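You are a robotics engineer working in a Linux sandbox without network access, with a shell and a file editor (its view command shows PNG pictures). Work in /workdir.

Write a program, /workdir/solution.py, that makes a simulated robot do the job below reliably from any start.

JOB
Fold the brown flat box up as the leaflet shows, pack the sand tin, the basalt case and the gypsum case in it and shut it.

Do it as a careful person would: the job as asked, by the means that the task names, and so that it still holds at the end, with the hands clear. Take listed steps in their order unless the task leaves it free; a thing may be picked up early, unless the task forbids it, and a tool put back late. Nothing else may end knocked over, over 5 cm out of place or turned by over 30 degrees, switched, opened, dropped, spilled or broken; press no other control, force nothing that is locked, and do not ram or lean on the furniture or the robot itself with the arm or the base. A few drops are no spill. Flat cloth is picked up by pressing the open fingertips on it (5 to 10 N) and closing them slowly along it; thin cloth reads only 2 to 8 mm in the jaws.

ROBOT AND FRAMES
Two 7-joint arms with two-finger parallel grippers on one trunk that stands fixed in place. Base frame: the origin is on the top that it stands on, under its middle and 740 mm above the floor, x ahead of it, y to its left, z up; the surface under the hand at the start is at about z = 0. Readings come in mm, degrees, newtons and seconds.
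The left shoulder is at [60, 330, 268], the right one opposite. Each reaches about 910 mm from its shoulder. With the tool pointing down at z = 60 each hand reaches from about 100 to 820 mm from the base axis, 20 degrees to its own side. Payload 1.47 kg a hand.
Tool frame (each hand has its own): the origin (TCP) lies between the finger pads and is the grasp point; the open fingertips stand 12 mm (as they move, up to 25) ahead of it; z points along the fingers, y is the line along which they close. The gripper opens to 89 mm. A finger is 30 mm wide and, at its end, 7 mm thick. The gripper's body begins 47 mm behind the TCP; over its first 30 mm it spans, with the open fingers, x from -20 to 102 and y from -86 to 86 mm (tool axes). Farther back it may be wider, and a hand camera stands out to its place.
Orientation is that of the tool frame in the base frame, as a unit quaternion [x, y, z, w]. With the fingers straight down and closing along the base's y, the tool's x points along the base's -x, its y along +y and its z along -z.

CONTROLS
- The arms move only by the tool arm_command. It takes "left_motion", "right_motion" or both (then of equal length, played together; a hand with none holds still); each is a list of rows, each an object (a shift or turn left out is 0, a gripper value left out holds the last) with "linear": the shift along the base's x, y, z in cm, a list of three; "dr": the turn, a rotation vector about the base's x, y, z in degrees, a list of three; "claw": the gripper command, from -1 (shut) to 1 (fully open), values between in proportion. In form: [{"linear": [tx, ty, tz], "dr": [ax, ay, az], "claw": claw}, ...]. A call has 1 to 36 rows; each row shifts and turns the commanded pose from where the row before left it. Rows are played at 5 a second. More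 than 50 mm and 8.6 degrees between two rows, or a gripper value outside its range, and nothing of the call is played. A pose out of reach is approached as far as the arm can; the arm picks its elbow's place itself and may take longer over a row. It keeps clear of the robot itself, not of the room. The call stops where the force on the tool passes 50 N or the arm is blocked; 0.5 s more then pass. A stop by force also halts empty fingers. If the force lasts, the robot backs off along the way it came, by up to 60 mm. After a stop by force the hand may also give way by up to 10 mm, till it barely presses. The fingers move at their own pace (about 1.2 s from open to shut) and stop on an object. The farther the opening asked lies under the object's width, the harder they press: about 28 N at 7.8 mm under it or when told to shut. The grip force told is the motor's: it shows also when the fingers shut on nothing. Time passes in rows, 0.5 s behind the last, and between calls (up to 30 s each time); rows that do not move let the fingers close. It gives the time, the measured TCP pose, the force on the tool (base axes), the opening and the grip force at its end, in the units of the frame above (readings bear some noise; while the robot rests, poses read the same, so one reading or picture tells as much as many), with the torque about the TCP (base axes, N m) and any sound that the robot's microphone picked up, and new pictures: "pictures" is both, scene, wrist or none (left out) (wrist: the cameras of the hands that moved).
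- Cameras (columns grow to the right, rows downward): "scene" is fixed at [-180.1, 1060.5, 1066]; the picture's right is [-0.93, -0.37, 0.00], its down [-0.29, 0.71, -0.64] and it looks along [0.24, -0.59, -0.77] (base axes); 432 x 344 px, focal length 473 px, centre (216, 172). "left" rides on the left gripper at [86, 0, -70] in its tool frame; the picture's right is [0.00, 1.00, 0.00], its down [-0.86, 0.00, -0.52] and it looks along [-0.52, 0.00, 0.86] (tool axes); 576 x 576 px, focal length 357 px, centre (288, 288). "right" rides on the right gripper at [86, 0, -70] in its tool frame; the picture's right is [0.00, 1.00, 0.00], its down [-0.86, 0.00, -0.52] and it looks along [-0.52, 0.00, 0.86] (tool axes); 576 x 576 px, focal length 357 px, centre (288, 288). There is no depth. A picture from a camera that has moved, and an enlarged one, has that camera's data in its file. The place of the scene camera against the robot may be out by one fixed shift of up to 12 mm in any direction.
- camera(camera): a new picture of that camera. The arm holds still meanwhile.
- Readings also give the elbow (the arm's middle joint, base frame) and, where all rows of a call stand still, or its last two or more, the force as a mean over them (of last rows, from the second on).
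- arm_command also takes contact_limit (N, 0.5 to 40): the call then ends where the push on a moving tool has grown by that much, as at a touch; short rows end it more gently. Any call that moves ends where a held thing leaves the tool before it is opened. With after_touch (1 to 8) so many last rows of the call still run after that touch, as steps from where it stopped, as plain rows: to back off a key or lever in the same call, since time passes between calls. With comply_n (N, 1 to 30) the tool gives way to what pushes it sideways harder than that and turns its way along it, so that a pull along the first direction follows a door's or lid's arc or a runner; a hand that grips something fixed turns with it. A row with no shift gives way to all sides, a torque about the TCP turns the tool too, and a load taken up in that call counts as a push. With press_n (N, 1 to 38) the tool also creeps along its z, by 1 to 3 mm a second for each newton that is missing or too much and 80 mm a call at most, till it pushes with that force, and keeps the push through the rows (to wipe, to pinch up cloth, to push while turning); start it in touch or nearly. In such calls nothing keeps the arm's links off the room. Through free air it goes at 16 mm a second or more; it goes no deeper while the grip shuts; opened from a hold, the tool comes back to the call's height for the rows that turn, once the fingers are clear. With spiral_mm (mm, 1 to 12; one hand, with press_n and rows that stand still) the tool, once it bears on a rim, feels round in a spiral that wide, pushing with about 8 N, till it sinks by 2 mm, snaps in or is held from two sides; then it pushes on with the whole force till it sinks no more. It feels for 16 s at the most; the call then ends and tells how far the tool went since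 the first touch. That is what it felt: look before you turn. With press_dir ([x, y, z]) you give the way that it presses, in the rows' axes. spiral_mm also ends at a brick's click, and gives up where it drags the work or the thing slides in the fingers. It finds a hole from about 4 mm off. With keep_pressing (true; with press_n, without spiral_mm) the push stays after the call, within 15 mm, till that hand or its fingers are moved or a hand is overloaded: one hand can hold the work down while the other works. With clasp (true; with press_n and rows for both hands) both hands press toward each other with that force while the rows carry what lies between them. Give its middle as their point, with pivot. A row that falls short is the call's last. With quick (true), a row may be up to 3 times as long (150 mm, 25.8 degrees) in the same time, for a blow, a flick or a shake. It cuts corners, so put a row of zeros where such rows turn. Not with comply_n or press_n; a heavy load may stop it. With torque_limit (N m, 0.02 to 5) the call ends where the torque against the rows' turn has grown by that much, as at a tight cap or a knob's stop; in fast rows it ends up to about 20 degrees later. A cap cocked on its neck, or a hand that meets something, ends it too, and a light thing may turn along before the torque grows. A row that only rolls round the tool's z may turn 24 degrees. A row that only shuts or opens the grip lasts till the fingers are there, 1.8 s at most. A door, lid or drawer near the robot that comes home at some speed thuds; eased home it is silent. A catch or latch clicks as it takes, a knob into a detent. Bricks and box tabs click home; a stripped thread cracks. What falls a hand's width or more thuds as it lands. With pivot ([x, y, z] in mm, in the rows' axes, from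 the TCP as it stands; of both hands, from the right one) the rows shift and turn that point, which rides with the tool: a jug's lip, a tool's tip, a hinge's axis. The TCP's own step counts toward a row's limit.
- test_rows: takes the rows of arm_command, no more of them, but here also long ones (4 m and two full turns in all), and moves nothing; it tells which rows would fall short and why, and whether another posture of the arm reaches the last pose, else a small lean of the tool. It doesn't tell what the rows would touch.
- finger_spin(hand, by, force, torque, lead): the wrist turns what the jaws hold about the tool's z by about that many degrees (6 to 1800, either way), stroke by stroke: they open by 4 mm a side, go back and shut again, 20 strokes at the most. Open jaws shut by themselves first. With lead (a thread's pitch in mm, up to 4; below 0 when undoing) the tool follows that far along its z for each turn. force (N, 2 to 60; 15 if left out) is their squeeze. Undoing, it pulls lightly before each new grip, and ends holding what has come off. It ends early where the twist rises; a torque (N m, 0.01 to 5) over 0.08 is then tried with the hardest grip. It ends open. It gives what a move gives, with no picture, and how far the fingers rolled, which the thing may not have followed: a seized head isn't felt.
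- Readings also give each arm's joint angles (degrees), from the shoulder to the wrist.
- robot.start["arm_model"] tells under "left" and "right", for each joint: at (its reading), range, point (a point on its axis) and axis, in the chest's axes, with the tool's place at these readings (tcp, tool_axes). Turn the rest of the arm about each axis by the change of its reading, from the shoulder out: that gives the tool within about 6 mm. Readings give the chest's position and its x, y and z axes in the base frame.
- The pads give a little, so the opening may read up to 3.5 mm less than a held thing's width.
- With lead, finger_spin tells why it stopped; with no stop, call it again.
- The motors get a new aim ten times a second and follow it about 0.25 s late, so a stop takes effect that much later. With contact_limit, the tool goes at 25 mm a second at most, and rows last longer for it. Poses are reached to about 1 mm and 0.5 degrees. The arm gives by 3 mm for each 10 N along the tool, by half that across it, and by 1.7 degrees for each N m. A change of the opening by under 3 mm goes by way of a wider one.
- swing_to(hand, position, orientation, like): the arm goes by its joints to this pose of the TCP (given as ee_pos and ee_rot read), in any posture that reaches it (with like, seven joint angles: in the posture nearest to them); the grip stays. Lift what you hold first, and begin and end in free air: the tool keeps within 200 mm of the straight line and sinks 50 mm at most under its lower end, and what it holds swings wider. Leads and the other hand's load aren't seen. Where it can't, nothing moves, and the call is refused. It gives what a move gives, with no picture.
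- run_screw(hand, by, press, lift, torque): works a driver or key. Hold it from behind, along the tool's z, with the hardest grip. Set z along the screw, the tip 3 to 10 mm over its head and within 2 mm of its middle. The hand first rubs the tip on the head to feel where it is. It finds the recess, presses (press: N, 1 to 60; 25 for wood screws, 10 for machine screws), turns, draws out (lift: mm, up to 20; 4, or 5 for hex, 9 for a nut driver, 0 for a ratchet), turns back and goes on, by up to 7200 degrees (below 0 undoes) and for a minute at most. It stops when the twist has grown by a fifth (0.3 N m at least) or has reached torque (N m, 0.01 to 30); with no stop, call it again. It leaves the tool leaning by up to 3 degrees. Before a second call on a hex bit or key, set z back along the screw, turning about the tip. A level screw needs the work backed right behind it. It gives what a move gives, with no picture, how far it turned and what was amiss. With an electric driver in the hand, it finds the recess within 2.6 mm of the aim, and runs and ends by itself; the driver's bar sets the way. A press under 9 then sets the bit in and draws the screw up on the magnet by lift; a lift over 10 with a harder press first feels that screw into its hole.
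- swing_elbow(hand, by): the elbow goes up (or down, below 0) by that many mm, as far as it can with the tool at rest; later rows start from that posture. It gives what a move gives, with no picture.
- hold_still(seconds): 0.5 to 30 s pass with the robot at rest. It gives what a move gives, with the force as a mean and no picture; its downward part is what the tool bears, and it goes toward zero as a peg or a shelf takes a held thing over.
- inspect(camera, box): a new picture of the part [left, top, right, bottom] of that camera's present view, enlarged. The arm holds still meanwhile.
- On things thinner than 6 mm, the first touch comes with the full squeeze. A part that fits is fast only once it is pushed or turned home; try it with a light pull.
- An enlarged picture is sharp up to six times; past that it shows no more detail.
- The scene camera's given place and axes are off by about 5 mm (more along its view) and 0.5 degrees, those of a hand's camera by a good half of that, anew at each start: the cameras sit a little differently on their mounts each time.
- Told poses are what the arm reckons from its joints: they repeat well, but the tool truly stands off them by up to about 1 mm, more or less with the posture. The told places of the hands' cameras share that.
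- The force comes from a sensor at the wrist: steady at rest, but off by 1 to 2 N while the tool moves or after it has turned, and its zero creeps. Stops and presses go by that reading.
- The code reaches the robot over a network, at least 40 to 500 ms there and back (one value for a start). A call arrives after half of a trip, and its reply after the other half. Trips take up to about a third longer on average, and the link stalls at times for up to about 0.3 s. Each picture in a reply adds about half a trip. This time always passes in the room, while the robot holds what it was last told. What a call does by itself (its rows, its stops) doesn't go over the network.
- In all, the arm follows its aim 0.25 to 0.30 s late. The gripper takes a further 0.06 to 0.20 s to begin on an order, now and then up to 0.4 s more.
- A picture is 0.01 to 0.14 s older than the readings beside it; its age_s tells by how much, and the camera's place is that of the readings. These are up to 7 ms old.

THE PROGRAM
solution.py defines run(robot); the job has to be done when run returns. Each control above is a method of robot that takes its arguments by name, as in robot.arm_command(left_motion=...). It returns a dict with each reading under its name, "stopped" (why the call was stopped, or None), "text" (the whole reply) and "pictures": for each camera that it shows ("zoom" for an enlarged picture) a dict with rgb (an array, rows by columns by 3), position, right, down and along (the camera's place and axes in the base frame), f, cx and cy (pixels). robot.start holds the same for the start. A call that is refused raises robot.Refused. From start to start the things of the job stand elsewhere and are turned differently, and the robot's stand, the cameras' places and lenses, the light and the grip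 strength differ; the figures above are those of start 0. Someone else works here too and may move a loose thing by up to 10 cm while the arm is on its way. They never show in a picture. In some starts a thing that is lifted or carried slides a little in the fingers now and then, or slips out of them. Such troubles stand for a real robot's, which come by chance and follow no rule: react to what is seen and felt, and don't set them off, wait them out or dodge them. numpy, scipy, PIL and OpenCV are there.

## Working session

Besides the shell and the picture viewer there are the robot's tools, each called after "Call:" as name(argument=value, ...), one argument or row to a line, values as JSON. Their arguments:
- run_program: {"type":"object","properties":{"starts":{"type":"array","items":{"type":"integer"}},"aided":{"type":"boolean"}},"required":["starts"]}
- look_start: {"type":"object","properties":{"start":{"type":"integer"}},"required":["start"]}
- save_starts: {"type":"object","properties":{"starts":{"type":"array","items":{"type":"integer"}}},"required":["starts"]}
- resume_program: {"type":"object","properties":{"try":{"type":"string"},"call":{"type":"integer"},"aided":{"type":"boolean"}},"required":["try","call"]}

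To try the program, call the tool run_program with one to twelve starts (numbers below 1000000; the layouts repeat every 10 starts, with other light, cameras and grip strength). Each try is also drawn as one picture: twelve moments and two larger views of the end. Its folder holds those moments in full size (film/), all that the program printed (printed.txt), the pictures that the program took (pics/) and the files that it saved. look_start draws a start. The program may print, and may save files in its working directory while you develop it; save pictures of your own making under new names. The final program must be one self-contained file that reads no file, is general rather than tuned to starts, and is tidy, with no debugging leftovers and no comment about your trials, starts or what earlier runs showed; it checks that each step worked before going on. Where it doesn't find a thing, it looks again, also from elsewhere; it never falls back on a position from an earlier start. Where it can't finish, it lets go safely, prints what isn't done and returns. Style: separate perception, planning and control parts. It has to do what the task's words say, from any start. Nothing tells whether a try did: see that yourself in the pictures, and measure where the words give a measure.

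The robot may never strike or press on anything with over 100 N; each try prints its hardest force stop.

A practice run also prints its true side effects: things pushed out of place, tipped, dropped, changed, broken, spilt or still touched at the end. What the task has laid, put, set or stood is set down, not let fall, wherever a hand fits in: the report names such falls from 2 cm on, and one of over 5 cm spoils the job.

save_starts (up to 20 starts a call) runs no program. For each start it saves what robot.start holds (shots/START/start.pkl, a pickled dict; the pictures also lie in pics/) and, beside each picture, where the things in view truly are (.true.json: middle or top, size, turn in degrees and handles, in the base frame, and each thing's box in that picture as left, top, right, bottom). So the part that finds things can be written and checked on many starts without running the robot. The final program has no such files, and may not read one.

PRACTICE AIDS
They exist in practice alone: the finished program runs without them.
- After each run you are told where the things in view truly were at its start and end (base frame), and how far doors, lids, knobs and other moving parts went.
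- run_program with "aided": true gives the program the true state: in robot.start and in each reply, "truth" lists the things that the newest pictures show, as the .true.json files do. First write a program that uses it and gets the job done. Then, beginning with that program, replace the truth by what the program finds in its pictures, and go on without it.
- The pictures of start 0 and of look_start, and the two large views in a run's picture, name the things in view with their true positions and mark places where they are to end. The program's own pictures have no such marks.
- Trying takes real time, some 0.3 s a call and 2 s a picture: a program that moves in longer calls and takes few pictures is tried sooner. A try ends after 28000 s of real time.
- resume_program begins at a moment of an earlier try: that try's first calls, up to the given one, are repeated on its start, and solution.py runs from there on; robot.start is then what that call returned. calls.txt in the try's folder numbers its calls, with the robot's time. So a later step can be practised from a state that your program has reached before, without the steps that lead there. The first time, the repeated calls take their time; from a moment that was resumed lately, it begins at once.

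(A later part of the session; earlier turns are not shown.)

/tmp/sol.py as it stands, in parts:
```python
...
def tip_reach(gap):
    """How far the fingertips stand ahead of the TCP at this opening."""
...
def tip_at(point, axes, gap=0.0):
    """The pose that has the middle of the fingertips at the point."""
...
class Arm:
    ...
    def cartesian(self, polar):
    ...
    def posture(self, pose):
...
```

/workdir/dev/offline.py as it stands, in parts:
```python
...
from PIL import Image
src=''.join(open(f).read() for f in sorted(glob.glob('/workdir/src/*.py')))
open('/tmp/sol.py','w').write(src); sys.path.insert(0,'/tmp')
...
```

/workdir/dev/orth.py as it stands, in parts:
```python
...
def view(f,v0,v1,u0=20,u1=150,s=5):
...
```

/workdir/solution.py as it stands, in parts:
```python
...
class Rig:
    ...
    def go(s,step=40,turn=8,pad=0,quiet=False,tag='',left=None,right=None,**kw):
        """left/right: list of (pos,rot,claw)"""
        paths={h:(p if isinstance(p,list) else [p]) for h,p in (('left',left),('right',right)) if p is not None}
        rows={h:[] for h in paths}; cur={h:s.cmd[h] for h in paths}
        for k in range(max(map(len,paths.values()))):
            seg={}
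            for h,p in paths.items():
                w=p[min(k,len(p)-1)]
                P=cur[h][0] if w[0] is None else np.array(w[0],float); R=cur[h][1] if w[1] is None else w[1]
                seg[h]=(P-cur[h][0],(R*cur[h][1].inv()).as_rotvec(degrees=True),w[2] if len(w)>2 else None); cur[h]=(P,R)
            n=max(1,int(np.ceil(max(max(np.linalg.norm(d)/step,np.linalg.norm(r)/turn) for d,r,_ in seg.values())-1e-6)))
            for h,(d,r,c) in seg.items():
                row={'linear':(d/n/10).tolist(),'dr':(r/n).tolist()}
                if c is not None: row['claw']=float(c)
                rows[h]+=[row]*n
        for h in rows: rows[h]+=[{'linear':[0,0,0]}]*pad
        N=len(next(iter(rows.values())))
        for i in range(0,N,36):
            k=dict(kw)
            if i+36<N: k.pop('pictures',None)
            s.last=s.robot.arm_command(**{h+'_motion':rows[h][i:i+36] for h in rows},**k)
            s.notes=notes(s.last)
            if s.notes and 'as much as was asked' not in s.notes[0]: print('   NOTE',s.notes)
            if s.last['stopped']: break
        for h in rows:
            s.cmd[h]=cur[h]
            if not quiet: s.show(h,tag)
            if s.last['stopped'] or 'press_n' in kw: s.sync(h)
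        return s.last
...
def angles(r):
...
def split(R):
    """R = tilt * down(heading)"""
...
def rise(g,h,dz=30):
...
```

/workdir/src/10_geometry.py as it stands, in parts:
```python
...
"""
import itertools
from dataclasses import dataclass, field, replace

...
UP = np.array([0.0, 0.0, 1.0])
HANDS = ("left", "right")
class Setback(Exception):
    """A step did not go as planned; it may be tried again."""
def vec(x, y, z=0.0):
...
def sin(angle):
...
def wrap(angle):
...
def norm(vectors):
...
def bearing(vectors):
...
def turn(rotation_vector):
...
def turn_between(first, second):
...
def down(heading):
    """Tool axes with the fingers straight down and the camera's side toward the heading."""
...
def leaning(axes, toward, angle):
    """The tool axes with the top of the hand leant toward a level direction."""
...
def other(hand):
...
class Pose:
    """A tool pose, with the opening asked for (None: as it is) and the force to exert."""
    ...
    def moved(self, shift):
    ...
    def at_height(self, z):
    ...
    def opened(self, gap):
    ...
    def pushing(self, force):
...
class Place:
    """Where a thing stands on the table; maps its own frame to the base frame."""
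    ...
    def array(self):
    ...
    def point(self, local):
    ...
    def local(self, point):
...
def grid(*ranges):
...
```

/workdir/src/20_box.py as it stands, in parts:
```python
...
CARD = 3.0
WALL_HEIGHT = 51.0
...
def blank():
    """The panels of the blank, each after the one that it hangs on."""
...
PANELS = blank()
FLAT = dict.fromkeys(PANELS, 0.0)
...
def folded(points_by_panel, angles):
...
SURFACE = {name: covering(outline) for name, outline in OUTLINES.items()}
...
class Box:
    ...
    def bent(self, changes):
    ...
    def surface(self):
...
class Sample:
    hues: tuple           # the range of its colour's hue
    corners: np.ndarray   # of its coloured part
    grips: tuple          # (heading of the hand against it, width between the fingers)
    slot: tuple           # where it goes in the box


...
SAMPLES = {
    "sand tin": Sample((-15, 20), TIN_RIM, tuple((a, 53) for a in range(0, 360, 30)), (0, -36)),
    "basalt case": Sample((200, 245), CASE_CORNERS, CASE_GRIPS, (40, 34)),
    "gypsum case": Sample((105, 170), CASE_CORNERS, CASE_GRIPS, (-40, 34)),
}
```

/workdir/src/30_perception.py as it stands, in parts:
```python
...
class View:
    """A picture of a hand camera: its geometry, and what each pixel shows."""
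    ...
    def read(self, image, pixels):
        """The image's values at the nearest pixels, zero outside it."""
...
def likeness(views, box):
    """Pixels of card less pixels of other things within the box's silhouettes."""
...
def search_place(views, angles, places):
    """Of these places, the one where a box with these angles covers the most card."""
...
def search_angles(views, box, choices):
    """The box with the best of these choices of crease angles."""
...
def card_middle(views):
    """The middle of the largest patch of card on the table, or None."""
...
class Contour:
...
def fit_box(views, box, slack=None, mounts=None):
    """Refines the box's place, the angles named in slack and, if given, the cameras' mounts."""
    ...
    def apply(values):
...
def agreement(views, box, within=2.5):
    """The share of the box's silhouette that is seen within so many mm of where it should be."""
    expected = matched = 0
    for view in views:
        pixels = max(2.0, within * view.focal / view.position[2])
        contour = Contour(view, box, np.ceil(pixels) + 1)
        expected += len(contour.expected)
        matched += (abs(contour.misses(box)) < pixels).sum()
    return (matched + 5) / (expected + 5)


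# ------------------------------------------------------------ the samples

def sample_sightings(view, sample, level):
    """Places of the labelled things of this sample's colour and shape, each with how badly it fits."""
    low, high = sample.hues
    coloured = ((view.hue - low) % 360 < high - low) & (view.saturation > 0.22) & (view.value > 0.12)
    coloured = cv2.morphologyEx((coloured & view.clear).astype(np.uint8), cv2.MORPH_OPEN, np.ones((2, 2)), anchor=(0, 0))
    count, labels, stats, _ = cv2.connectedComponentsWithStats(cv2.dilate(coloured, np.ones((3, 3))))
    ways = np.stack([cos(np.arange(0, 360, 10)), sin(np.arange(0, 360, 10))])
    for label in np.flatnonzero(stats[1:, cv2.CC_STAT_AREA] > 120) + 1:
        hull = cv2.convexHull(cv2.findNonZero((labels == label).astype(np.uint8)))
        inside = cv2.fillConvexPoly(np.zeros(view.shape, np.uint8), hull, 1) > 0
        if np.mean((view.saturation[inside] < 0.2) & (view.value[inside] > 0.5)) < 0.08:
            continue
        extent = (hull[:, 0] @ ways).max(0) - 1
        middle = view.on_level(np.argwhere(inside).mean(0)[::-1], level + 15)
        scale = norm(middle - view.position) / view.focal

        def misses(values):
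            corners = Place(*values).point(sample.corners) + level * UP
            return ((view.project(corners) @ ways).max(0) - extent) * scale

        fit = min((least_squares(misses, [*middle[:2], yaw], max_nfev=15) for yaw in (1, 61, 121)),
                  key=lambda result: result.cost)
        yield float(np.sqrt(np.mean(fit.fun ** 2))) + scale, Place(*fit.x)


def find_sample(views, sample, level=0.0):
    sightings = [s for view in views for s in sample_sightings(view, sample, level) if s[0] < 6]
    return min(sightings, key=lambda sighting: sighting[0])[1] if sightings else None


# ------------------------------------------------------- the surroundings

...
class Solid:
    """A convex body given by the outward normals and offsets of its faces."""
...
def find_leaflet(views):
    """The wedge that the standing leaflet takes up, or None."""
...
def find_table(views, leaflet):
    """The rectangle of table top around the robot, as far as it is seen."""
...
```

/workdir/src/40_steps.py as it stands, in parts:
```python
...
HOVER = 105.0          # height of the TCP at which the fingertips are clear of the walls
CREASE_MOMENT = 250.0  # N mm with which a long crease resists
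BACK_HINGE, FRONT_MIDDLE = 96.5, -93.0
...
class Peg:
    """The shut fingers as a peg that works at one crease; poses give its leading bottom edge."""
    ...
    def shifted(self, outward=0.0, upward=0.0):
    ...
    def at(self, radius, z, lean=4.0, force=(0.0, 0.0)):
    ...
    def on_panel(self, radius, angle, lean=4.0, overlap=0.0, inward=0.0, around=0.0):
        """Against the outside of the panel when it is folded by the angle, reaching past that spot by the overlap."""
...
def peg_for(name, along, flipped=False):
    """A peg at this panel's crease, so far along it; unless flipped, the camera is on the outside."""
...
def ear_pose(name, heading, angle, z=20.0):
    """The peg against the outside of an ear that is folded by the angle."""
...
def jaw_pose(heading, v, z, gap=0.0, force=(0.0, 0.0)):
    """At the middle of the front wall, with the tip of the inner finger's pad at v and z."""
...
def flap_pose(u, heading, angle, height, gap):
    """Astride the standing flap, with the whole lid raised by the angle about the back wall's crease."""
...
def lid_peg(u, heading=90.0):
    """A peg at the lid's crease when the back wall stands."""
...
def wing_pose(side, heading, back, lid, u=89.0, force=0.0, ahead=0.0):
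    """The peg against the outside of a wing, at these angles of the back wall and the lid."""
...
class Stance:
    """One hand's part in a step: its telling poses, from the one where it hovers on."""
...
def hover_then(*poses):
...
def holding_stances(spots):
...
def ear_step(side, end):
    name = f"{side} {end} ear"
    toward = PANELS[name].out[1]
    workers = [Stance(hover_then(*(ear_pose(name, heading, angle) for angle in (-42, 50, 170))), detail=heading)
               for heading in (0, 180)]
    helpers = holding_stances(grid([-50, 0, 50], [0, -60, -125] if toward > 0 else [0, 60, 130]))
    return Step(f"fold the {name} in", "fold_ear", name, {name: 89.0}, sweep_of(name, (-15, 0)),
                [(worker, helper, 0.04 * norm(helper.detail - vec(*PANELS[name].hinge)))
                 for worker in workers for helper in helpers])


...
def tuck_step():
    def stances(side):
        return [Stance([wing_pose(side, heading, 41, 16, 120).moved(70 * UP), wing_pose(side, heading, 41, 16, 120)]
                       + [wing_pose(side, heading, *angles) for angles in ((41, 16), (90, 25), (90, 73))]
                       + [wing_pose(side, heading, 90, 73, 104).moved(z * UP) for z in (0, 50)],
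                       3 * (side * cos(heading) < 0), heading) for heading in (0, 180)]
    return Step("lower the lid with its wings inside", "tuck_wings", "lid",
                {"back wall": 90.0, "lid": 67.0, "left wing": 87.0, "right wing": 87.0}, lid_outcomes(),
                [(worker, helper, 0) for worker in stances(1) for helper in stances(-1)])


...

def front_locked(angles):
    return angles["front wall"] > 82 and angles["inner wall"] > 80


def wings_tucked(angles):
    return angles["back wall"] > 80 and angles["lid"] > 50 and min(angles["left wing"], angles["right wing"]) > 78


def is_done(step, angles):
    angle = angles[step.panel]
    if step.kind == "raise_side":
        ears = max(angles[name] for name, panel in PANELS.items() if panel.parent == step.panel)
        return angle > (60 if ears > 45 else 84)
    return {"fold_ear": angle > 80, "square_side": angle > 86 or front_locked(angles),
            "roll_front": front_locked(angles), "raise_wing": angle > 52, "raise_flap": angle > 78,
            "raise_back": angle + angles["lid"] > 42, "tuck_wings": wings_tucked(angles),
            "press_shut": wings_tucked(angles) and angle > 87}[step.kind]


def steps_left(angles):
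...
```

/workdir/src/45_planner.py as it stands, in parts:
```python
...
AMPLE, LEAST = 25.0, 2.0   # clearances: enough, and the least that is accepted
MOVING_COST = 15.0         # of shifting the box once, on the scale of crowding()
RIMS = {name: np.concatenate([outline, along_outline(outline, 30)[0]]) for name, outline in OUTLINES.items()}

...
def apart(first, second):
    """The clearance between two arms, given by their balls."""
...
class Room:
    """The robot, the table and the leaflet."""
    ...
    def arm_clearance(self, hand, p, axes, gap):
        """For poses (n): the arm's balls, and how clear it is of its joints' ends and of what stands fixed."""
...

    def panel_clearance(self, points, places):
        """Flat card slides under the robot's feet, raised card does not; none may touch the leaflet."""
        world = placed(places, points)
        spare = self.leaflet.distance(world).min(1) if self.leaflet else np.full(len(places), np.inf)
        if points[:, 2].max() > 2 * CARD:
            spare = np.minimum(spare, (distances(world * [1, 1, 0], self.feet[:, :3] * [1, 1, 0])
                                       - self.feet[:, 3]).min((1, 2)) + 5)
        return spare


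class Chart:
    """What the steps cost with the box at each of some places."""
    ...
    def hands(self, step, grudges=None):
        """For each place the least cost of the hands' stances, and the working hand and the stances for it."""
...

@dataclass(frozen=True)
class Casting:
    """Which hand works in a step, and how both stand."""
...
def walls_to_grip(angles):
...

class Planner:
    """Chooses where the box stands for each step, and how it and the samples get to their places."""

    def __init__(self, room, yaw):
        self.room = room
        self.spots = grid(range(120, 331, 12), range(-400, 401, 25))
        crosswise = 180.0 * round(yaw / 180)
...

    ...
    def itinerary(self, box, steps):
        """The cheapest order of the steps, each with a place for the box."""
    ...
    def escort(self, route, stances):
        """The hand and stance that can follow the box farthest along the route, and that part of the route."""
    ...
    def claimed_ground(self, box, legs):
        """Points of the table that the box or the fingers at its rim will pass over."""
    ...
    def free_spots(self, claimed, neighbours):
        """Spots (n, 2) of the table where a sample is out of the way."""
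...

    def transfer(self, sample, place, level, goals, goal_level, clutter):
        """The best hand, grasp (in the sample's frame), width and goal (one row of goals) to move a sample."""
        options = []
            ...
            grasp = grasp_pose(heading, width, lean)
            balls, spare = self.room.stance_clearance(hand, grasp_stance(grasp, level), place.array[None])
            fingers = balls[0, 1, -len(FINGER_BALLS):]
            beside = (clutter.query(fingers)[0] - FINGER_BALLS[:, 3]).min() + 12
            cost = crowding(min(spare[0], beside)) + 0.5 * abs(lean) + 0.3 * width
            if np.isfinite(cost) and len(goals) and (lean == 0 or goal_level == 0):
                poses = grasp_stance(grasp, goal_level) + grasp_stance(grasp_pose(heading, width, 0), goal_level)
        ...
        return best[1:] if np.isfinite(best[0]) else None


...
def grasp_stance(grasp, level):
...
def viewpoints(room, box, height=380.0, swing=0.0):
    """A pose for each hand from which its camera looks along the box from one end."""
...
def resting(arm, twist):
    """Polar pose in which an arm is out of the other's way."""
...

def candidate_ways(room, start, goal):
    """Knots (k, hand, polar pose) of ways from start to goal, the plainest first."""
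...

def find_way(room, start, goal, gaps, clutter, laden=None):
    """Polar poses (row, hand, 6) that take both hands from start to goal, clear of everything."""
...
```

```bash
cd /workdir && for r in 034 035 036 037; do echo "== $r"; awk '/^def run/{p=1} p' runs/${r}_*/solution.py | head -22 | cut -c1-260; echo "-- log"; cut -c1-150 runs/${r}_*/log.txt | head -$([ $r = 037 ] && echo 8 || echo 34); done
```

```text
== 034
def run(robot):
    g,B=setup(robot)
    P=Panel(g,'right',B,(0,-96.4),(0,-1),97,0)
    travel(g,70,right=P.at(108,6))
    P.up(9)
    def jaw(v,z,gap,F=(0,0)): return loaded(g,'right',B.tip([0,v-gap/2,z],down(0),gap),B.R.apply([0,F[0],F[1]]))
    P.go([jaw(-87,87,0,(3,-1)),jaw(-75,80,0,(2,-2)),jaw(-68,74,0,(2,-3)),jaw(-62,64,0,(0,-3)),jaw(-62,57,0,(0,-3))],'roll',step=2.5); P.shot(175)
    P.go([jaw(-62,57,k,(0,-3)) for k in np.linspace(0,46,12)],'open',step=2.5); P.shot('open')
    P.go([jaw(-62,40,46,(-1,-4)),jaw(-64,25,42,(-3,-4)),jaw(-66,20,38,(-3,-3)),jaw(-68,16,34,(-2,-2)),jaw(-70,12,30,(0,-1))],'down',step=2.5); P.shot('down')
    for k in (26,22,18,14,10,0):
        P.go([jaw(-98+max(k,10) if k else -93,10,k)],'pinch',step=2.5,pad=1); print(g.last['right_grasp_force']); P.shot(k)
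    P.go([jaw(-78,10,30)],pad=3); P.shot('open')
    P.go([jaw(-78,70,30)],step=10); P.shot('end')
-- log
LOOK  IW=14.5 LBE=88.4 LFE=89.6 LS=88.8 RBE=89.5 RFE=87.7 RS=87.8 WT=5.3 box=([214,18,1.0],0,0)
[545] roll r p=[214.1,-45.6,80.4] e=[0.5,-1.0,0.4] F=[0.6,0.8,-0.9] g=0.0
ZOOM 175 IW=13.2 WT=3.9 box=([214,20,1.0],0,0)
[548] open r p=[213.9,-68.3,79.2] e=[0.1,-0.6,0.1] F=[0.4,1.0,-1.0] g=45.6
ZOOM open box=([214,20,1.0],0,0)
[553] down r p=[214.1,-69.0,36.6] e=[0.2,-1.8,0.1] F=[0.5,0.9,-0.7] g=30.3
ZOOM down box=([214,20,1.0],0,0)
[555] pinch r p=[214.9,-68.4,35.8] e=[0.9,-1.4,0.7] F=[0.5,1.0,-0.9] g=26.5
0.1
ZOOM 26 box=([214,20,1.0],0,0)
[556] pinch r p=[213.8,-70.6,35.6] e=[-0.2,-1.6,0.4] F=[0.5,1.1,-0.9] g=22.4
0.1
ZOOM 22 box=([214,20,1.0],0,0)
[558] pinch r p=[214.5,-72.2,35.7] e=[0.5,-1.2,0.5] F=[0.3,1.1,-0.8] g=18.4
0.0
ZOOM 18 box=([214,20,1.0],0,0)
[559] pinch r p=[214.8,-74.0,35.7] e=[0.8,-1.0,0.6] F=[0.8,1.2,-0.9] g=14.3
0.1
ZOOM 14 box=([214,20,1.0],0,0)
[560] pinch r p=[213.9,-76.7,35.5] e=[-0.1,-1.7,0.5] F=[0.5,1.0,-1.0] g=10.5
0.1
ZOOM 10 box=([214,20,1.0],0,0)
[562] pinch r p=[214.3,-76.7,34.8] e=[0.3,-1.7,0.4] F=[1.0,0.8,-1.1] g=0.0
17.5
ZOOM 0 box=([214,20,1.0],0,0)
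ZOOM open box=([214,20,1.0],0,0)
ZOOM end box=([214,20,1.0],0,0)
== 035
def run(robot):
    g,B=setup(robot)
    P=Panel(g,'right',B,(0,-96.4),(0,-1),97,-90)
    P.go([P.at(108,6),P.at(100,2,20)],step=4)
    P.go([P.arc(96,a,lam=l,sl=s,ft=3*(a>10)) for a,l,s in ((10,20,15),(22,20,16),(35,20,16),(50,20,16))],'up',step=4); P.shot(50)
    P.go([P.arc(96,a,lam=l,sl=s,ft=3) for a,l,s in ((65,14,15),(78,7,14),(90,0,13))],'up',step=5); P.shot(90)
    def jaw(v,z,gap,F=(0,0),hd=0): return loaded(g,'right',B.tip([0,v-gap/2,z],down(hd),gap),B.R.apply([0,F[0],F[1]]))
    P.go([jaw(-95,85,0,(3,-1),-90),jaw(-84,79,0,(2,-2),-90),jaw(-77,73,0,(2,-3),-90),jaw(-70,63,0,(0,-3),-90),jaw(-66,54,0,(0,-3),-90)],'roll',step=2.5); P.shot(175)
    P.go([jaw(-62,54,0,(0,-3),0)],'turn',turn=5); P.shot('turn')
    P.go([jaw(-62,54,k,(0,-3)) for k in np.linspace(0,46,12)],'open',step=2.5); P.shot('open')
    P.go([jaw(-62,40,46,(-1,-4)),jaw(-64,25,42,(-3,-4)),jaw(-66,20,38,(-3,-3)),jaw(-68,16,34,(-2,-2)),jaw(-70,12,30,(0,-1))],'down',step=2.5); P.shot('down')
    for k in (24,20,16,10,0):
        P.go([jaw(-98+max(k,10) if k else -93,10,k)],'pinch',step=2.5,pad=1); print(g.last['right_grasp_force']); P.shot(k)
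    P.go([jaw(-78,10,30)],pad=3); P.shot('open')
    P.go([jaw(-78,70,30)],step=10); P.shot('end')
-- log
LOOK  IW=14.5 LBE=88.4 LFE=89.6 LS=88.8 RBE=89.5 RFE=87.7 RS=87.8 WT=5.3 box=([214,18,1.0],0,0)
   NOTE ['right hand out of reach, approached as far as the arm can: row 5 (row 5: joint 4 at its end (1 is at the shoulder); short by 2.0 mm and 4.0 
[535] up r p=[217.4,-162.6,79.7] e=[3.5,-5.4,2.1] F=[-0.2,-1.1,-1.0] g=0.0
ZOOM 50 FW=22.3 IW=30.3 WT=15.8 box=([214,19,3.0],0,1)
[539] up r p=[217.1,-99.5,111.8] e=[3.3,-5.5,2.7] F=[0.7,-1.0,-0.9] g=0.0
ZOOM 90 FW=62.8 IW=25.7 WT=13.2 box=([214,29,2.0],0,0)
[545] roll r p=[218.9,-51.8,82.5] e=[5.2,-3.1,5.4] F=[-0.6,1.3,4.5] g=0.0
ZOOM 175 FW=90.5 IW=35.8 RFE=90.0 WT=48.7 box=([214,29,2.0],0,0)
[550] turn r p=[219.7,-47.6,82.1] e=[6.0,-2.8,5.0] F=[3.3,1.6,3.9] g=0.0
ZOOM turn FW=87.1 IW=32.3 WT=54.6 box=([213,29,2.0],0,0)
[553] open r p=[219.2,-70.8,81.6] e=[5.4,-3.0,5.5] F=[1.5,1.8,4.0] g=45.9
ZOOM open IW=30.3 box=([213,29,2.0],0,0)
[558] down r p=[219.1,-71.2,41.2] e=[5.2,-3.9,4.7] F=[-0.2,1.6,2.4] g=30.9
ZOOM down FW=88.4 IW=51.6 LS=90.0 RS=90.0 WT=96.4 box=([213,13,2.0],0,0)
[560] pinch r p=[219.3,-72.8,39.3] e=[5.3,-4.8,4.2] F=[0.4,-0.3,2.7] g=25.8
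4.1
ZOOM 24 IW=58.3 box=([213,13,2.0],0,0)
[561] pinch r p=[219.4,-74.2,38.8] e=[5.4,-4.2,3.6] F=[0.5,0.7,2.1] g=23.5
8.0
ZOOM 20 IW=61.7 box=([213,13,2.0],0,0)
[563] pinch r p=[219.1,-76.0,38.9] e=[5.1,-4.0,3.8] F=[0.6,3.5,0.7] g=22.8
14.0
ZOOM 16 IW=64.6 WT=95.0 box=([213,12,2.0],0,0)
[565] pinch r p=[219.3,-78.7,38.8] e=[5.3,-3.7,3.8] F=[0.8,3.2,2.5] g=21.1
19.7
ZOOM 10 IW=71.9 WT=90.0 box=([213,10,2.0],0,0)
[566] pinch r p=[219.3,-78.9,38.8] e=[5.3,-3.9,4.4] F=[0.7,3.6,1.1] g=21.1
20.0
ZOOM 0 box=([213,10,2.0],0,0)
ZOOM open IW=67.9 WT=88.7 box=([213,10,2.0],0,0)
ZOOM end FW=50.8 IW=39.9 LS=88.7 RFE=88.1 RS=87.9 WT=55.1 box=([213,5,2.0],0,0)
== 036
def run(robot):
    g,B=setup(robot)
    P=Panel(g,'right',B,(0,-96.4),(0,-1),97,0)
    def jaw(v,z,gap,lam=0,c=None):
        p=B.tip([6,v,z],lean(down(0),(0,-1),lam),gap)
        return (p[0],p[1],p[2] if c is None else c)
    P.go([jaw(-82.5,6,31)],'down',step=2); P.shot('down')
    P.go([jaw(-85,6,26),jaw(-86,6,24,0,-1)],'pinch',step=2,pad=3); P.shot('pinch')
    for lam in (4,8,12,16,8,0):
        P.go([jaw(-88,6.5,20,lam,-1)],'rock',step=2,turn=2); P.shot(lam)
    P.go([jaw(-90,6.5,30)],pad=3); P.shot('open')
    P.go([jaw(-90,70,30)],step=10); P.shot('end')
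-- log
LOOK  FW=88.4 IW=51.7 LBE=88.1 LFE=89.5 LS=90.0 RBE=89.2 RFE=89.5 RS=90.0 WT=96.4 box=([213,13,2.0],0,0)
[561] down r p=[219.5,-70.0,30.3] e=[0.5,-0.5,-0.6] F=[1.3,2.0,1.2] g=30.9
ZOOM down IW=55.5 box=([213,13,2.0],0,0)
[563] pinch r p=[219.3,-74.3,30.2] e=[0.3,-1.3,-0.9] F=[2.1,-1.7,1.1] g=22.1
ZOOM pinch IW=82.2 LS=88.8 WT=82.8 box=([213,14,2.0],0,0)
[565] rock r p=[218.8,-78.5,29.7] e=[-0.2,-1.7,-1.9] F=[1.7,-1.5,-0.9] g=11.9
ZOOM 4 FW=89.7 IW=107.1 WT=70.0 box=([213,16,2.0],0,0)
[567] rock r p=[218.5,-80.0,29.9] e=[-0.5,-1.5,-1.5] F=[2.4,1.6,-1.1] g=13.3
ZOOM 8 box=([212,15,2.0],0,0)
[568] rock r p=[218.6,-80.0,30.3] e=[-0.4,0.2,-0.8] F=[-0.7,0.3,2.8] g=15.6
ZOOM 12 IW=104.4 WT=68.3 box=([212,15,2.0],0,0)
[570] rock r p=[219.4,-81.7,30.4] e=[0.4,0.2,-0.3] F=[0.3,4.3,3.3] g=18.4
ZOOM 16 IW=101.3 RS=88.8 box=([213,14,2.0],0,0)
[571] rock r p=[218.7,-79.8,30.3] e=[-0.3,-1.3,-1.1] F=[1.0,-0.8,-0.9] g=13.9
ZOOM 8 IW=106.9 WT=70.1 box=([212,15,2.0],0,0)
[573] rock r p=[219.2,-76.4,30.3] e=[0.2,-1.4,-1.4] F=[1.1,-4.0,-1.0] g=9.5
ZOOM 0 IW=109.0 box=([212,17,2.0],0,0)
ZOOM open IW=103.3 WT=75.5 box=([212,17,2.0],0,0)
ZOOM end box=([212,17,2.0],0,0)
== 037
def run(robot):
    g,B=setup(robot)
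    g.go(left=[(g.pose('left')[0]+Z*90,None),((260,250,130),None)],quiet=True); g.sync('left')
    hold(g,'right',B.tip([0,-93,52],down(0),0),15,z=0); look(g); print(g.last['text'])
    unhold(g,'right'); look(g)
    B=carry(g,'right',B,Frame((215,-75),0),(0,-93),0)
    hold(g,'left',B.tip([-50,245,3],down(135),0),32)
    P=Panel(g,'right',B,(87,250),(1,0),37,0)
    P.lift(20,50); P.shot('rest'); P.up(22); B=P.over(155,20); P.shot('done')
-- log
LOOK  FW=89.6 IW=102.6 LBE=88.1 LS=88.8 RBE=89.2 RFE=89.6 RS=88.8 WT=76.3 box=([212,17,2.0],0,0)
   NOTE ['heard: click, click']
LOOK  IW=98.3 WT=80.8 box=([212,17,3.0],0,1)
t: 585.3
left_ee_pos: [259.6, 249.8, 129.2]
left_ee_rot: [0.71, 0.704, -0.001, 0.007]
left_force: [-1.0, 0.5, 0.2]
left_moment: [-0.07, -0.17, 0.02]
```

```bash
cd /workdir && cat runs/*/log.txt | grep NOTE | sed 's/[0-9.-]\+/N/g' | cut -c1-170 | sort | uniq -c | sort -rn | awk '{k=substr($0,9,75)} !(k in s){s[k]=1;print}' | head -24; grep -h "stops so far\|joints allow" -r runs/037*/log.txt | cut -c1-300; cat runs/050_start0/printed.txt | cut -c1-300 | head
```

```text
    181    NOTE ['right hand out of reach, approached as far as the arm can: row N (row N: the arm would meet the other arm; short by N mm and N degrees)']
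    151    NOTE ['left hand out of reach, approached as far as the arm can: row N (row N: the arm would meet the other arm; short by N mm and N degrees)']
    130    NOTE ['hardest press of base, trunk or arm so far: N N']
    115    NOTE ["right hand out of reach, approached as far as the arm can: row N (row N: the arm would meet the robot's body; short by N mm and N degrees)"]
     84    NOTE ["left hand out of reach, approached as far as the arm can: row N (row N: the arm would meet the robot's body; short by N mm and N degrees)"]
     24    NOTE ['stops so far: N, the hardest at N N']
     22    NOTE ['stopped in row N (left hand): the force on the tool passed its limit at N N (the readings are from after the stop); the commanded pose is now the measured one']
      9    NOTE ['stopped in row N (right hand): the force on the tool passed its limit at N N (the readings are from after the stop); the commanded pose is now the measured one'
      8    NOTE ["stopped in row N (right hand): the force on the tool changed by as much as was asked; the commanded pose now lies on the row's line, as far along as the tool go
      5    NOTE ['hardest press of base, trunk or arm so far: N N', 'stopped in row N (right hand): the force on the tool passed its limit at N N (the readings are from after the
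      4    NOTE ['stopped in row N (left hand): the held thing left the tool; the commanded pose is now the measured one']
      2    NOTE ['the left wrist leant on something, up to N N', 'hardest press of base, trunk or arm so far: N N']
      2    NOTE ['heard: click, click']
      1    NOTE ['stops so far: N, the hardest at N N', 'stopped in row N (right hand): the force on the tool passed its limit at N N (the readings are from after the stop); the 
      1    NOTE ['stopped in row N (right hand): the held thing left the tool; the commanded pose is now the measured one']
      1    NOTE ['stopped in row N (left hand): the arm was blocked (hand on the other arm); the commanded pose is now the measured one']
right joints allow a turn about the tool's z of: [100.0, -280.0]
stops so far: 2, the hardest at 50 N
```

```bash
cd /workdir && grep -B1 -A1 "held thing left" runs/*/log.txt | cut -c1-170 | grep -v NOTE
```

```text
runs/015_start51/log.txt-ZOOM 10 LS=14.1 RBE=1.2 box=([209,141,2.0],2,0)
runs/015_start51/log.txt-[50] lift20 asked 73.3 r p=[118.9,157.9,24.7] e=[-1.3,3.6,0.9] F=[0.7,0.8,-0.6] g=73.1
--
runs/027_start51/log.txt-70 0 0 18 6 F [-1.8, 0.3, 4.2] gap 70.4 hand [-0.3 -3.1  1. ] box [ 0. -2.] 0.0
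--
runs/027_start51/log.txt-70 0 90 8 6 F [-0.2, -2.8, 6.9] gap 71.1 hand [ -1.  102.4  -0.7] box [ 5. 82.] 0.7
runs/027_start51/log.txt-70 0 90 8 6 F [0.0, -0.4, 1.9] gap 69.7 hand [ -0.1 -12.9   0.3] box [  0. -14.] 0.0
runs/027_start51/log.txt-70 0 90 18 12 F [-1.6, 1.5, 5.8] gap 72.4 hand [  -1.7 -101.1   -2.6] box [ -4. -89.] -0.7
runs/027_start51/log.txt-70 0 90 18 12 F [-0.3, -1.6, 9.1] gap 72.8 hand [ -1.9 105.5  -3.6] box [ 5. 83.] 1.1
```

```bash
cd /workdir && cat > src/50_control.py <<'E'
# ======================================================================
# Control
# ======================================================================

class Rig:
    """Plays poses on the two arms, and keeps what was last ordered and read."""

    def __init__(self, robot, room):
        self.robot, self.room, self.reading = robot, room, robot.start
        self.aims = {hand: self.pose(hand) for hand in HANDS}
        self.clicks = 0
        self.working, self.laden = HANDS[0], None

    def pose(self, hand):
        return Pose(np.array(self.reading[f"{hand}_ee_pos"], float),
                    Rotation.from_quat(self.reading[f"{hand}_ee_rot"]).as_matrix(), self.reading[f"{hand}_finger_gap"])

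    def force(self, hand):
        return np.array(self.reading[f"{hand}_force"], float)

    def joints(self, hand):
        return self.reading[f"{hand}_joint angles"]

    def polar(self, hand):
        arm, pose = self.room.arms[hand], self.pose(hand)
        polar, wound = arm.polar(pose.p, pose.axes), -arm.sign * self.joints(hand)[6]
        polar[3] = wound + wrap(polar[3] - wound)
        return polar

    def aim_at_readings(self, hands):
        self.aims.update({hand: self.pose(hand) for hand in hands})

    def note(self, reading):
        self.reading = reading
        self.clicks += reading["text"].count("click")

    def wait(self, seconds):
        self.note(self.robot.hold_still(seconds=seconds))

    def rows_for(self, paths, step, swing):
        """Rows through the poses, aimed past each by as much as the arm gives under its push."""
        give = {hand: self.room.arms[hand].give(self.joints(hand)) for hand in paths}
        rows = {hand: [] for hand in paths}
        for k in range(max(map(len, paths.values()))):
            legs = {}
            for hand, path in paths.items():
                pose, last = path[min(k, len(path) - 1)], self.aims[hand]
                self.aims[hand] = pose.moved(give[hand] @ pose.push)
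                legs[hand] = self.aims[hand].p - last.p, turn_between(last.axes, pose.axes), pose.gap
            count = int(max(max(norm(shift) / step, norm(roll) / swing) for shift, roll, _ in legs.values()) - 0.02) + 1
            for hand, (shift, roll, gap) in legs.items():
                row = {"linear": (shift / count / 10).tolist(), "dr": (roll / count).tolist()}
                if gap is not None:
                    row["claw"] = float(np.clip(2 * gap / WIDE_OPEN - 1, -1, 1))
                rows[hand] += [row] * count
        return rows

    def play(self, paths, step=46.0, swing=7.8, rest=0):
        """Takes each hand through its poses, by at most so many mm and degrees a row, then rests for some rows."""
        rows = {hand: own + [{"linear": [0, 0, 0]}] * rest for hand, own in self.rows_for(paths, step, swing).items()}
        for first in range(0, max(map(len, rows.values())), 36):
            self.note(self.robot.arm_command(**{f"{hand}_motion": rows[hand][first:first + 36] for hand in rows}))
            if self.reading["stopped"] or "out of reach" in self.reading["text"]:
                raise Setback(self.reading["stopped"] or "a pose is out of reach")

    def travel(self, goals, clutter):
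        """Takes the hands through free air to their goals."""
        self.aim_at_readings(HANDS)
        arms, start = self.room.arms, np.array([self.polar(hand) for hand in HANDS])
        goal = np.array([arms[hand].polar(goals[hand].p, goals[hand].axes) for hand in HANDS])
        gaps = {hand: (self.pose(hand).gap, self.pose(hand).gap if goals[hand].gap is None else goals[hand].gap)
                for hand in HANDS}
        way = find_way(self.room, start, goal, gaps, clutter, self.laden)
        self.play({hand: [Pose(p, axes, goals[hand].gap if row > 2 else None)
                          for row, (p, axes) in enumerate(zip(*arms[hand].cartesian(way[:, k])))] + [goals[hand]]
                   for k, hand in enumerate(HANDS)})
        self.aim_at_readings(HANDS)
        self.play({hand: [goals[hand]] for hand in HANDS})

    def straighten(self):
        """Brings elbows that have drifted aside back up; both hands must be in free air."""
        for hand in HANDS:
            pose = self.pose(hand)
            if abs(self.joints(hand)[2]) > 12:
                with contextlib.suppress(self.robot.Refused):
                    self.note(self.robot.swing_to(
                        hand=hand, position=pose.p.tolist(), like=self.room.arms[hand].posture(pose),
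                        orientation=Rotation.from_matrix(pose.axes).as_quat().tolist()))

    def let_go(self):
        """Ends whatever the hands were doing: a sample is set down, and the fingers open and rise."""
        self.wait(0.5)
        for hand in (self.working, other(self.working)):
            if hand == self.laden and self.pose(hand).p[2] > 30:
                rows = [{"linear": [0, 0, (25 - self.pose(hand).p[2]) / 200]}] * 20
                self.note(self.robot.arm_command(**{f"{hand}_motion": rows}, contact_limit=5))
            self.aim_at_readings([hand])
            here = self.pose(hand)
            here = here.opened(here.gap + 14 if here.gap > 2 else None)
            with contextlib.suppress(Setback):
                self.play({hand: [here]}, rest=2)
            with contextlib.suppress(Setback):
                self.play({hand: [here.at_height(max(HOVER + 25, min(here.p[2] + 50, 400)))]}, step=10)
        self.laden = None


class Handwork:
    """What the hands do with a thing; poses and forces are in that thing's frame."""

    def __init__(self, rig, place, hand):
        self.rig, self.place, self.hand = rig, place, hand
        rig.working = hand

    def move(self, *poses, helper=(), **pace):
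        paths = {self.hand: poses, other(self.hand): helper}
        self.rig.play({hand: list(map(self.place.pose, path)) for hand, path in paths.items() if path}, **pace)

    def position(self):
        return self.place.local(self.rig.pose(self.hand).p)

    def force(self):
        return self.rig.force(self.hand) @ self.place.axes

    def gap(self):
        return self.rig.pose(self.hand).gap

    def pick_up(self, grasp, width):
        self.move(grasp.moved(25 * UP), step=20)
        self.move(grasp, step=6)
        self.move(grasp.opened(width - 9), rest=2)
        self.rig.laden = self.hand
        if abs(self.gap() - width) > 5:
            raise Setback("the fingers have no proper hold on the sample")
        self.move(grasp.at_height(HOVER).opened(None), step=15)

    def set_down(self, grasp, width):
        if self.gap() < width - 6:
            raise Setback("the sample has slipped out")
        self.move(grasp.moved(12 * UP).opened(None), step=12)
        self.move(grasp.opened(None), step=3)
        self.move(grasp.opened(width + 14), rest=1)
        self.rig.laden = None
        self.move(grasp.at_height(HOVER).opened(None), step=15)

    def drag(self, spot, route):
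        """Pulls the flat blank along under the shut fingers, which slip on it a little."""
        self.move(spot.moved(3 * UP), step=8)
        self.move(spot.pushing(-9 * UP), step=1.5)
        shifts = [1.15 * self.place.local(vec(x, y)) for x, y, _ in route]
        self.move(*(spot.moved(shift).pushing(3.4 * (shift - last) / max(norm(shift - last), 1e-6) - 9 * UP)
                    for last, shift in zip(shifts, shifts[1:])), step=5)
        self.move(spot.moved(shifts[-1] + 2 * UP), spot.moved(shifts[-1]).at_height(HOVER), step=15)

    def grip_wall(self, grip):
        self.move(grip, step=6)
        self.move(grip.opened(0), rest=2)
        if not 1 < self.gap() < 14:
            raise Setback("the fingers have no proper hold on the wall")

    def carry(self, grip, route):
        """Slides the box along by one of its walls."""
        self.grip_wall(grip)
        self.rig.play({self.hand: [Place(*place).pose(grip.opened(0).moved(UP)) for place in route]}, step=20, rest=1)
        self.place = Place(*route[-1])
        self.move(grip.opened(24), rest=2)
        self.move(grip.at_height(HOVER).opened(None), step=15)


class Folding(Handwork):
    """One step of the leaflet, with a working and a helping hand."""

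    def __init__(self, rig, box, step, casting):
        super().__init__(rig, box.place, casting.hand)
        self.angles, self.step, self.worker, self.helper = box.angles, step, casting.worker, casting.helper

    def perform(self):
        getattr(self, self.step.kind)()

    @contextlib.contextmanager
    def held_down(self, force):
        hover, spot = self.helper.poses
        hold = spot.pushing(-force * UP)
        self.move(helper=[spot.moved(3 * UP)], step=8)
        self.move(helper=[spot.moved(-UP), hold], step=1.7)
        yield hold
        self.move(helper=[spot, hover], step=15)

    def feel_table(self, peg, radius):
        """The peg, set to the height at which it touches the table just outside the panel."""
        self.move(peg.at(radius, 10, 1), step=10)
        self.move(peg.at(radius, 2.5, 1), step=3)
        unloaded = self.force()
        self.move(peg.at(radius, -1.4, 1), step=1.3)
        level = self.position()[2] - peg.at(radius, 2 * FINGER_HALF_WIDTH * sin(1), 1).p[2]
        if level > 1.6:
            raise Setback("the fingers came down on the card")
        return peg.shifted(upward=level if (self.force() - unloaded)[2] > 1.5 else -1.0), unloaded

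    def lift_edge(self, peg, width, hold, push=20.0):
        """Presses against the panel's free edge and lifts it by friction, so that the peg gets under it."""
        peg, unloaded = self.feel_table(peg, width + 6)
        braced = hold.pushing(hold.push + push / 2 * peg.out)
        for _ in range(3):
            self.move(peg.at(width + 5, 0.7, 1), peg.on_panel(width, 0, 1), step=2.5)
            for _ in range(3):
                self.move(peg.on_panel(width, 0, 1, inward=0.6 * push), helper=[braced], step=2.5)
                peg = peg.shifted(outward=(self.position() - peg.at(width, 0, 1).p) @ peg.out)
                if (self.force() - unloaded) @ peg.out > 5:
                    break
            self.move(peg.on_panel(width, 0, 1, inward=0.8 * push),
                      *(peg.on_panel(width, angle, 1, inward=push, around=CREASE_MOMENT / width * min(1, angle / 14))
                        for angle in (0, 3, 7, 12, 18, 24, 30, 37, 44, 50)))
            lifted = norm(self.force() - unloaded) > 5
            self.move(peg.on_panel(width, 40, 1, inward=push / 4), peg.on_panel(width, 30, 1),
                      peg.on_panel(width + 4, 20, 1), peg.at(width + 5, 4, 1), helper=[hold], step=5)
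            if lifted:
                return peg
        raise Setback(f"the edge of the {self.step.panel} does not come up")

    def stand_up(self, peg, width, slope):
        """Slides under a panel that lies at this slope or steeper, and pushes it upright."""
        overlaps = [slope, 65, 90], [width * sin(slope) - 4, 7, 11]
        self.move(peg.at(width + 4, 4), step=10)
        self.move(*(peg.on_panel(width, angle, overlap=np.interp(angle, *overlaps),
                                 around=CREASE_MOMENT / width * (angle > slope))
                    for angle in (slope, 35, 50, 65, 78, 90)), step=5)

    def raise_panel(self, farthest, seconds):
        """Bends the panel well past where it is to stay, as card springs back."""
        peg, width = self.worker.detail, PANELS[self.step.panel].width
        radius = width - 11
        with self.held_down(32) as hold:
            if self.angles[self.step.panel] < 20:
                peg = self.lift_edge(peg, width, hold)
            self.stand_up(peg, width, 22)
            self.move(*(peg.on_panel(radius, angle, around=9.5) for angle in np.linspace(100, farthest, 6)), step=5)
            self.rig.wait(seconds)
            self.move(*(peg.on_panel(radius + 4, angle) for angle in np.linspace(farthest, 95, 4)),
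                      peg.at(12, width), peg.at(12, 80), step=8)

    def raise_side(self):
        self.raise_panel(149, 20)

    def raise_wing(self):
        self.raise_panel(118, 0.5)   # left sprung, the wings hold the lid shut against the sides

    def raise_flap(self):
        self.raise_panel(150, 20)

    def nudge_side(self, peg):
        self.move(peg.at(22, 62, 0), step=20)
        self.move(peg.at(22, 38, 0), peg.on_panel(37, 96, 0, around=1), step=5, rest=2)
        self.move(peg.at(12, 38, 0), peg.at(12, 80, 0), step=10)

    def square_side(self):
        with self.held_down(25):
            self.nudge_side(self.worker.detail)

    def fold_ear(self):
        ear, peg = self.step.panel, self.worker.detail
        with self.held_down(25):
            self.move(ear_pose(ear, peg.heading, -42), step=7)
            self.move(*(ear_pose(ear, peg.heading, angle) for angle in np.linspace(-15, 172, 14)), step=10, rest=1)
            self.move(*(ear_pose(ear, peg.heading, angle) for angle in np.linspace(172, 75, 6)),
                      ear_pose(ear, peg.heading, 75, 65), step=20)
            self.nudge_side(peg)

    def roll_front(self):
        heading = self.worker.detail
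        with self.held_down(32) as hold:
            if self.angles["front wall"] + self.angles["inner wall"] < 20:
                self.lift_edge(Peg(vec(0, -146), vec(0, -1), -90), 50, hold, 18)
            self.stand_up(peg_for("front wall", 0), 97, 9)
            self.move(*(jaw_pose(-90, v, z, 0, force) for v, z, force in (
                (-95, 85, (3, -1)), (-84, 79, (2, -2)), (-77, 73, (2, -3)), (-70, 64, (0, -3)), (-66, 56, (0, -3)))),
                step=2.5)
            self.move(jaw_pose(heading, -63, 56, 0, (0, -3)), swing=5)
            self.move(*(jaw_pose(heading, -63, 56, gap, (0, -3)) for gap in np.linspace(0, 46, 12)), step=2.5)
            self.move(*(jaw_pose(heading, *knot) for knot in (
                (-63, 42, 46, (-1, -4)), (-65, 27, 42, (-3, -4)), (-67, 22, 38, (-3, -3)), (-69, 18, 34, (-2, -2)),
                (-70, 14, 30, (0, -1)), (-69, 6, 30))), step=2.5)
            self.lock_inner_wall(heading)

    def lock_inner_wall(self, heading):
        """Pinches the inner wall against the outer one, then presses its tabs down into their slots."""
        def astride(v, z, gap, lean=0):
            return tip_at(vec(0, v, z), leaning(down(heading), vec(0, -1), lean), 22).opened(gap)

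        self.rig.clicks = 0
        self.move(astride(-85, 6, 26), astride(-86, 6, 0), step=2, rest=3)
        for lean in (4, 8, 12):
            self.move(astride(-88, 6.5, 0, lean), step=2, swing=2, rest=2)
            self.move(astride(-90, 6.5, 0), step=2, swing=2, rest=1)
            if self.gap() < 13:
                break
        pinched = 6 < self.gap() < 13
        self.move(astride(-90, 6.5, 30), rest=2)
        self.move(astride(-90, 68, 30), step=10)
        if not pinched:
            raise Setback("the inner wall does not go in")
        top = astride(FRONT_MIDDLE, WALL_HEIGHT + 1, 0)
        self.move(top.moved(16 * UP), rest=3)
        for force in (16, 26):
            self.move(top.pushing(-force * UP), step=2.5, rest=2)
            if self.rig.clicks >= 2:
                break
        self.move(top, top.at_height(HOVER), step=12)

    def raise_back(self):
        """Lifts the lid by its flap far enough to get under it, then pushes it over with the back wall."""
        u, heading = self.worker.detail
        holder, grip = Handwork(self.rig, self.place, other(self.hand)), self.helper.poses[1].moved(-4 * UP)
        holder.grip_wall(grip)
        self.rig.working = self.hand
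        self.grip_wall(flap_pose(u, heading, 0, 14, 30))
        self.move(*(flap_pose(u, heading, angle, 14, 0) for angle in np.linspace(0, 42, 9)), step=10, rest=3)
        self.move(*(flap_pose(u, heading, angle, 14, 0) for angle in np.linspace(42, 8, 6)), step=12)
        self.move(flap_pose(u, heading, 8, 14, 30), rest=2)
        self.move(flap_pose(u, heading, 8, 55, 30), step=10)
        peg = peg_for("back wall", u)
        self.move(peg.at(248, 110, 3))
        self.move(peg.at(244, 15, 3), step=15)
        self.move(peg.at(240, 5, 3), *(peg.on_panel(230, *knot, around=1.2) for knot in (
            (5, 3, 15), (12, 8, 22), (18, 12, 26), (25, 15, 28), (35, 15, 30), (45, 15, 32), (55, 15, 35),
            (65, 12, 38), (78, 6, 40), (90, 0, 40))), step=7)
        self.move(*(lid_peg(u).on_panel(150, angle, 0, around=1.3) for angle in (100, 110, 120, 125)), step=8)
        self.rig.wait(15)
        self.move(*(lid_peg(u).on_panel(150, angle, 0) for angle in (110, 90, 75, 60)), peg.at(90, 260, 0), step=12)
        holder.move(grip.opened(24), rest=2)
        holder.move(grip.at_height(HOVER).opened(None), step=15)

    def tuck_wings(self):
        """Both hands press the wings in and lower the lid by them until they are between the sides."""
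        def both(knots, step, rise=0):
            paths = [[wing_pose(side, stance.detail, *knot).moved(rise * UP) for knot in knots]
                     for side, stance in ((1, self.worker), (-1, self.helper))]
            self.move(*paths[0], helper=paths[1], step=step)

        start = self.angles["back wall"], self.angles["lid"]
        both([(*start, 120)], 15)
        both([(*start, 89, 4), (*start, 89, 12)], 3)
        both([(*angles, 89, 12) for angles in np.linspace(start, (90, max(25, start[1])), 6)], 6)
        both([(90, lid, 89, 12, 5) for lid in np.linspace(max(25, start[1]) + 7, 73, 6)], 4)
        self.rig.wait(10)
        both([(90, 73, 100, 0, 5)], 3)
        both([(90, 73, 104, 0, 5)], 20, rise=50)

    def press_shut(self):
        """One hand presses the lid down while the other guides its flap in behind the front wall."""
        (peg, radius), guide = self.worker.detail, self.helper.detail

        def on_lid(angle, force=2.5):
            return peg.on_panel(radius, angle, 0, around=force * 115 / radius)

        unloaded = self.force()
        self.move(on_lid(150), on_lid(160), step=5)
        self.move(helper=[guide.at(120, 70, 12), guide.at(102, 60, 12)], step=6)
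        self.move(on_lid(165), step=5)
        self.move(helper=[guide.at(85, 60, 12)], step=3)
        self.move(on_lid(170, 3), step=3)
        if (self.force() - unloaded)[2] > 10:
            raise Setback("the flap has caught on the front wall")
        self.move(helper=[guide.at(130, 62, 12), guide.at(130, 100, 12)], step=20)
        self.move(*(on_lid(angle, 4) for angle in (174, 177, 180, 181)), step=3)
        self.rig.wait(15)
        self.move(on_lid(175, 0), self.worker.poses[0], step=6)


E
cat > src/60_job.py <<'E'
# ======================================================================
# The job
# ======================================================================

# Stops (x, y, z, heading) of the left hand on a look round the table; the right hand mirrors them.
ROUND = ((290, 150, 400, 180), (290, 250, 400, -165), (280, 430, 400, -135), (330, 400, 420, -80),
         (340, 430, 440, -20), (300, 230, 420, 0), (300, 130, 420, 0))
LOOKS = ((380, 0), (300, 55), (330, -55))   # height and swing of the viewpoints round the box
GOOD_AGREEMENT = 0.75


class Observer:
    """Takes the hand cameras round, and keeps what they have shown of the box and the samples."""

    def __init__(self, rig):
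        self.rig, self.room = rig, rig.room
        self.mounts = {hand: np.zeros(6) for hand in HANDS}
        self.box, self.samples = None, {}

    def packed(self, name):
        return name in self.samples and abs(self.box.place.local(self.samples[name].origin)).max() < 80

    def clutter(self, without=None):
        points = [place.point(SAMPLES[name].corners) for name, place in self.samples.items() if name != without]
        return cKDTree(np.concatenate(points + [self.box.surface() if self.box else np.zeros((1, 3))]))

    def views(self, hands=HANDS):
        poses = {hand: self.rig.pose(hand) for hand in HANDS}
        return [View(self.rig.robot.camera(camera=hand)["pictures"][hand], hand, poses[hand].gap,
                     self.room.screens(hand, poses), self.mounts[hand]) for hand in hands]

    def views_from(self, poses):
        self.rig.travel(poses, self.clutter())
        views = self.views()
        self.rig.straighten()
        return views

    def look_round(self):
        return [view for x, y, z, heading in ROUND for view in self.views_from(
            {hand: Pose(vec(x, side * y, z), down(side * heading), WIDE_OPEN) for hand, side in zip(HANDS, (1, -1))})]

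    def survey(self):
        """Finds everything on the table, and calibrates the cameras on the flat blank."""
        views = self.look_round()
        self.room.leaflet = find_leaflet(views)
        self.room.table = find_table(views, self.room.leaflet)
        box = find_box(views, FLAT)
        for height, swing in LOOKS:
            views += self.views_from(viewpoints(self.room, box, height, swing))
        box = fit_box(views, box, mounts=self.mounts)
        if agreement(views, box) < GOOD_AGREEMENT:
            raise Setback("the flat box is not found")
        self.box = box
        self.note_samples(views)

    def note_samples(self, views):
        for name, sample in SAMPLES.items():
            place = find_sample(views, sample, CARD * self.packed(name))
            if place:
                self.samples[name] = place

    def look(self, outcomes):
        """Finds the box anew, with its creases as expected or else as in one of the outcomes."""
        views = []
        for height, swing in LOOKS:
            views += self.views_from(viewpoints(self.room, self.box, height, swing))
            box = track_box(views, self.box, outcomes)
            if agreement(views, box) > GOOD_AGREEMENT:
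                self.box = box
                self.note_samples(views)
                return
        raise Setback("the box is not seen clearly")

    def confirm_box(self, hands):
        if agreement(self.views(hands), self.box, 4) < 0.4:
            raise Setback("the box is not where it was")

    def confirm_sample(self, name, hand):
        """The sample's place as seen from close by."""
        sample, before = SAMPLES[name], self.samples.pop(name)
        seen = find_sample(self.views([hand]), sample)
        if seen is None:
            raise Setback(f"the {name} is not where it was")
        turned = (seen.yaw - before.yaw + sample.symmetry / 2) % sample.symmetry - sample.symmetry / 2
        self.samples[name] = replace(seen, yaw=before.yaw + turned)
        if norm(seen.origin - before.origin) > 12 or abs(turned) > 10:
            raise Setback(f"the {name} has moved")
        return self.samples[name]


class Job:
    """Looks, does the next thing that is needed, and looks again."""
    MOST_TRIES, MOST_SETBACKS, MOST_ACTIONS = 6, 20, 90

    def __init__(self, robot):
        self.room = Room(robot.start)
        self.rig = Rig(robot, self.room)
        self.seen = Observer(self.rig)
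        self.planner = None
        self.outcomes = []                      # what the last step may have left
        self.tries = collections.Counter()
        self.grudges = collections.Counter()    # against stances that have been tried

    def work(self):
        setbacks = 0
        for _ in range(self.MOST_ACTIONS):
            try:
                self.observe()
                if not self.undone() or max(self.tries.values(), default=0) > self.MOST_TRIES:
                    break
                self.advance()
            except (Setback, self.rig.robot.Refused) as setback:
                print("Setback:", setback)
                self.rig.let_go()
                setbacks += 1
                if setbacks > self.MOST_SETBACKS:
                    break

    def undone(self):
        if self.seen.box is None:
            return ["find the box, fold it, pack it and shut it"]
        steps = [step.name for step in steps_left(self.seen.box.angles)]
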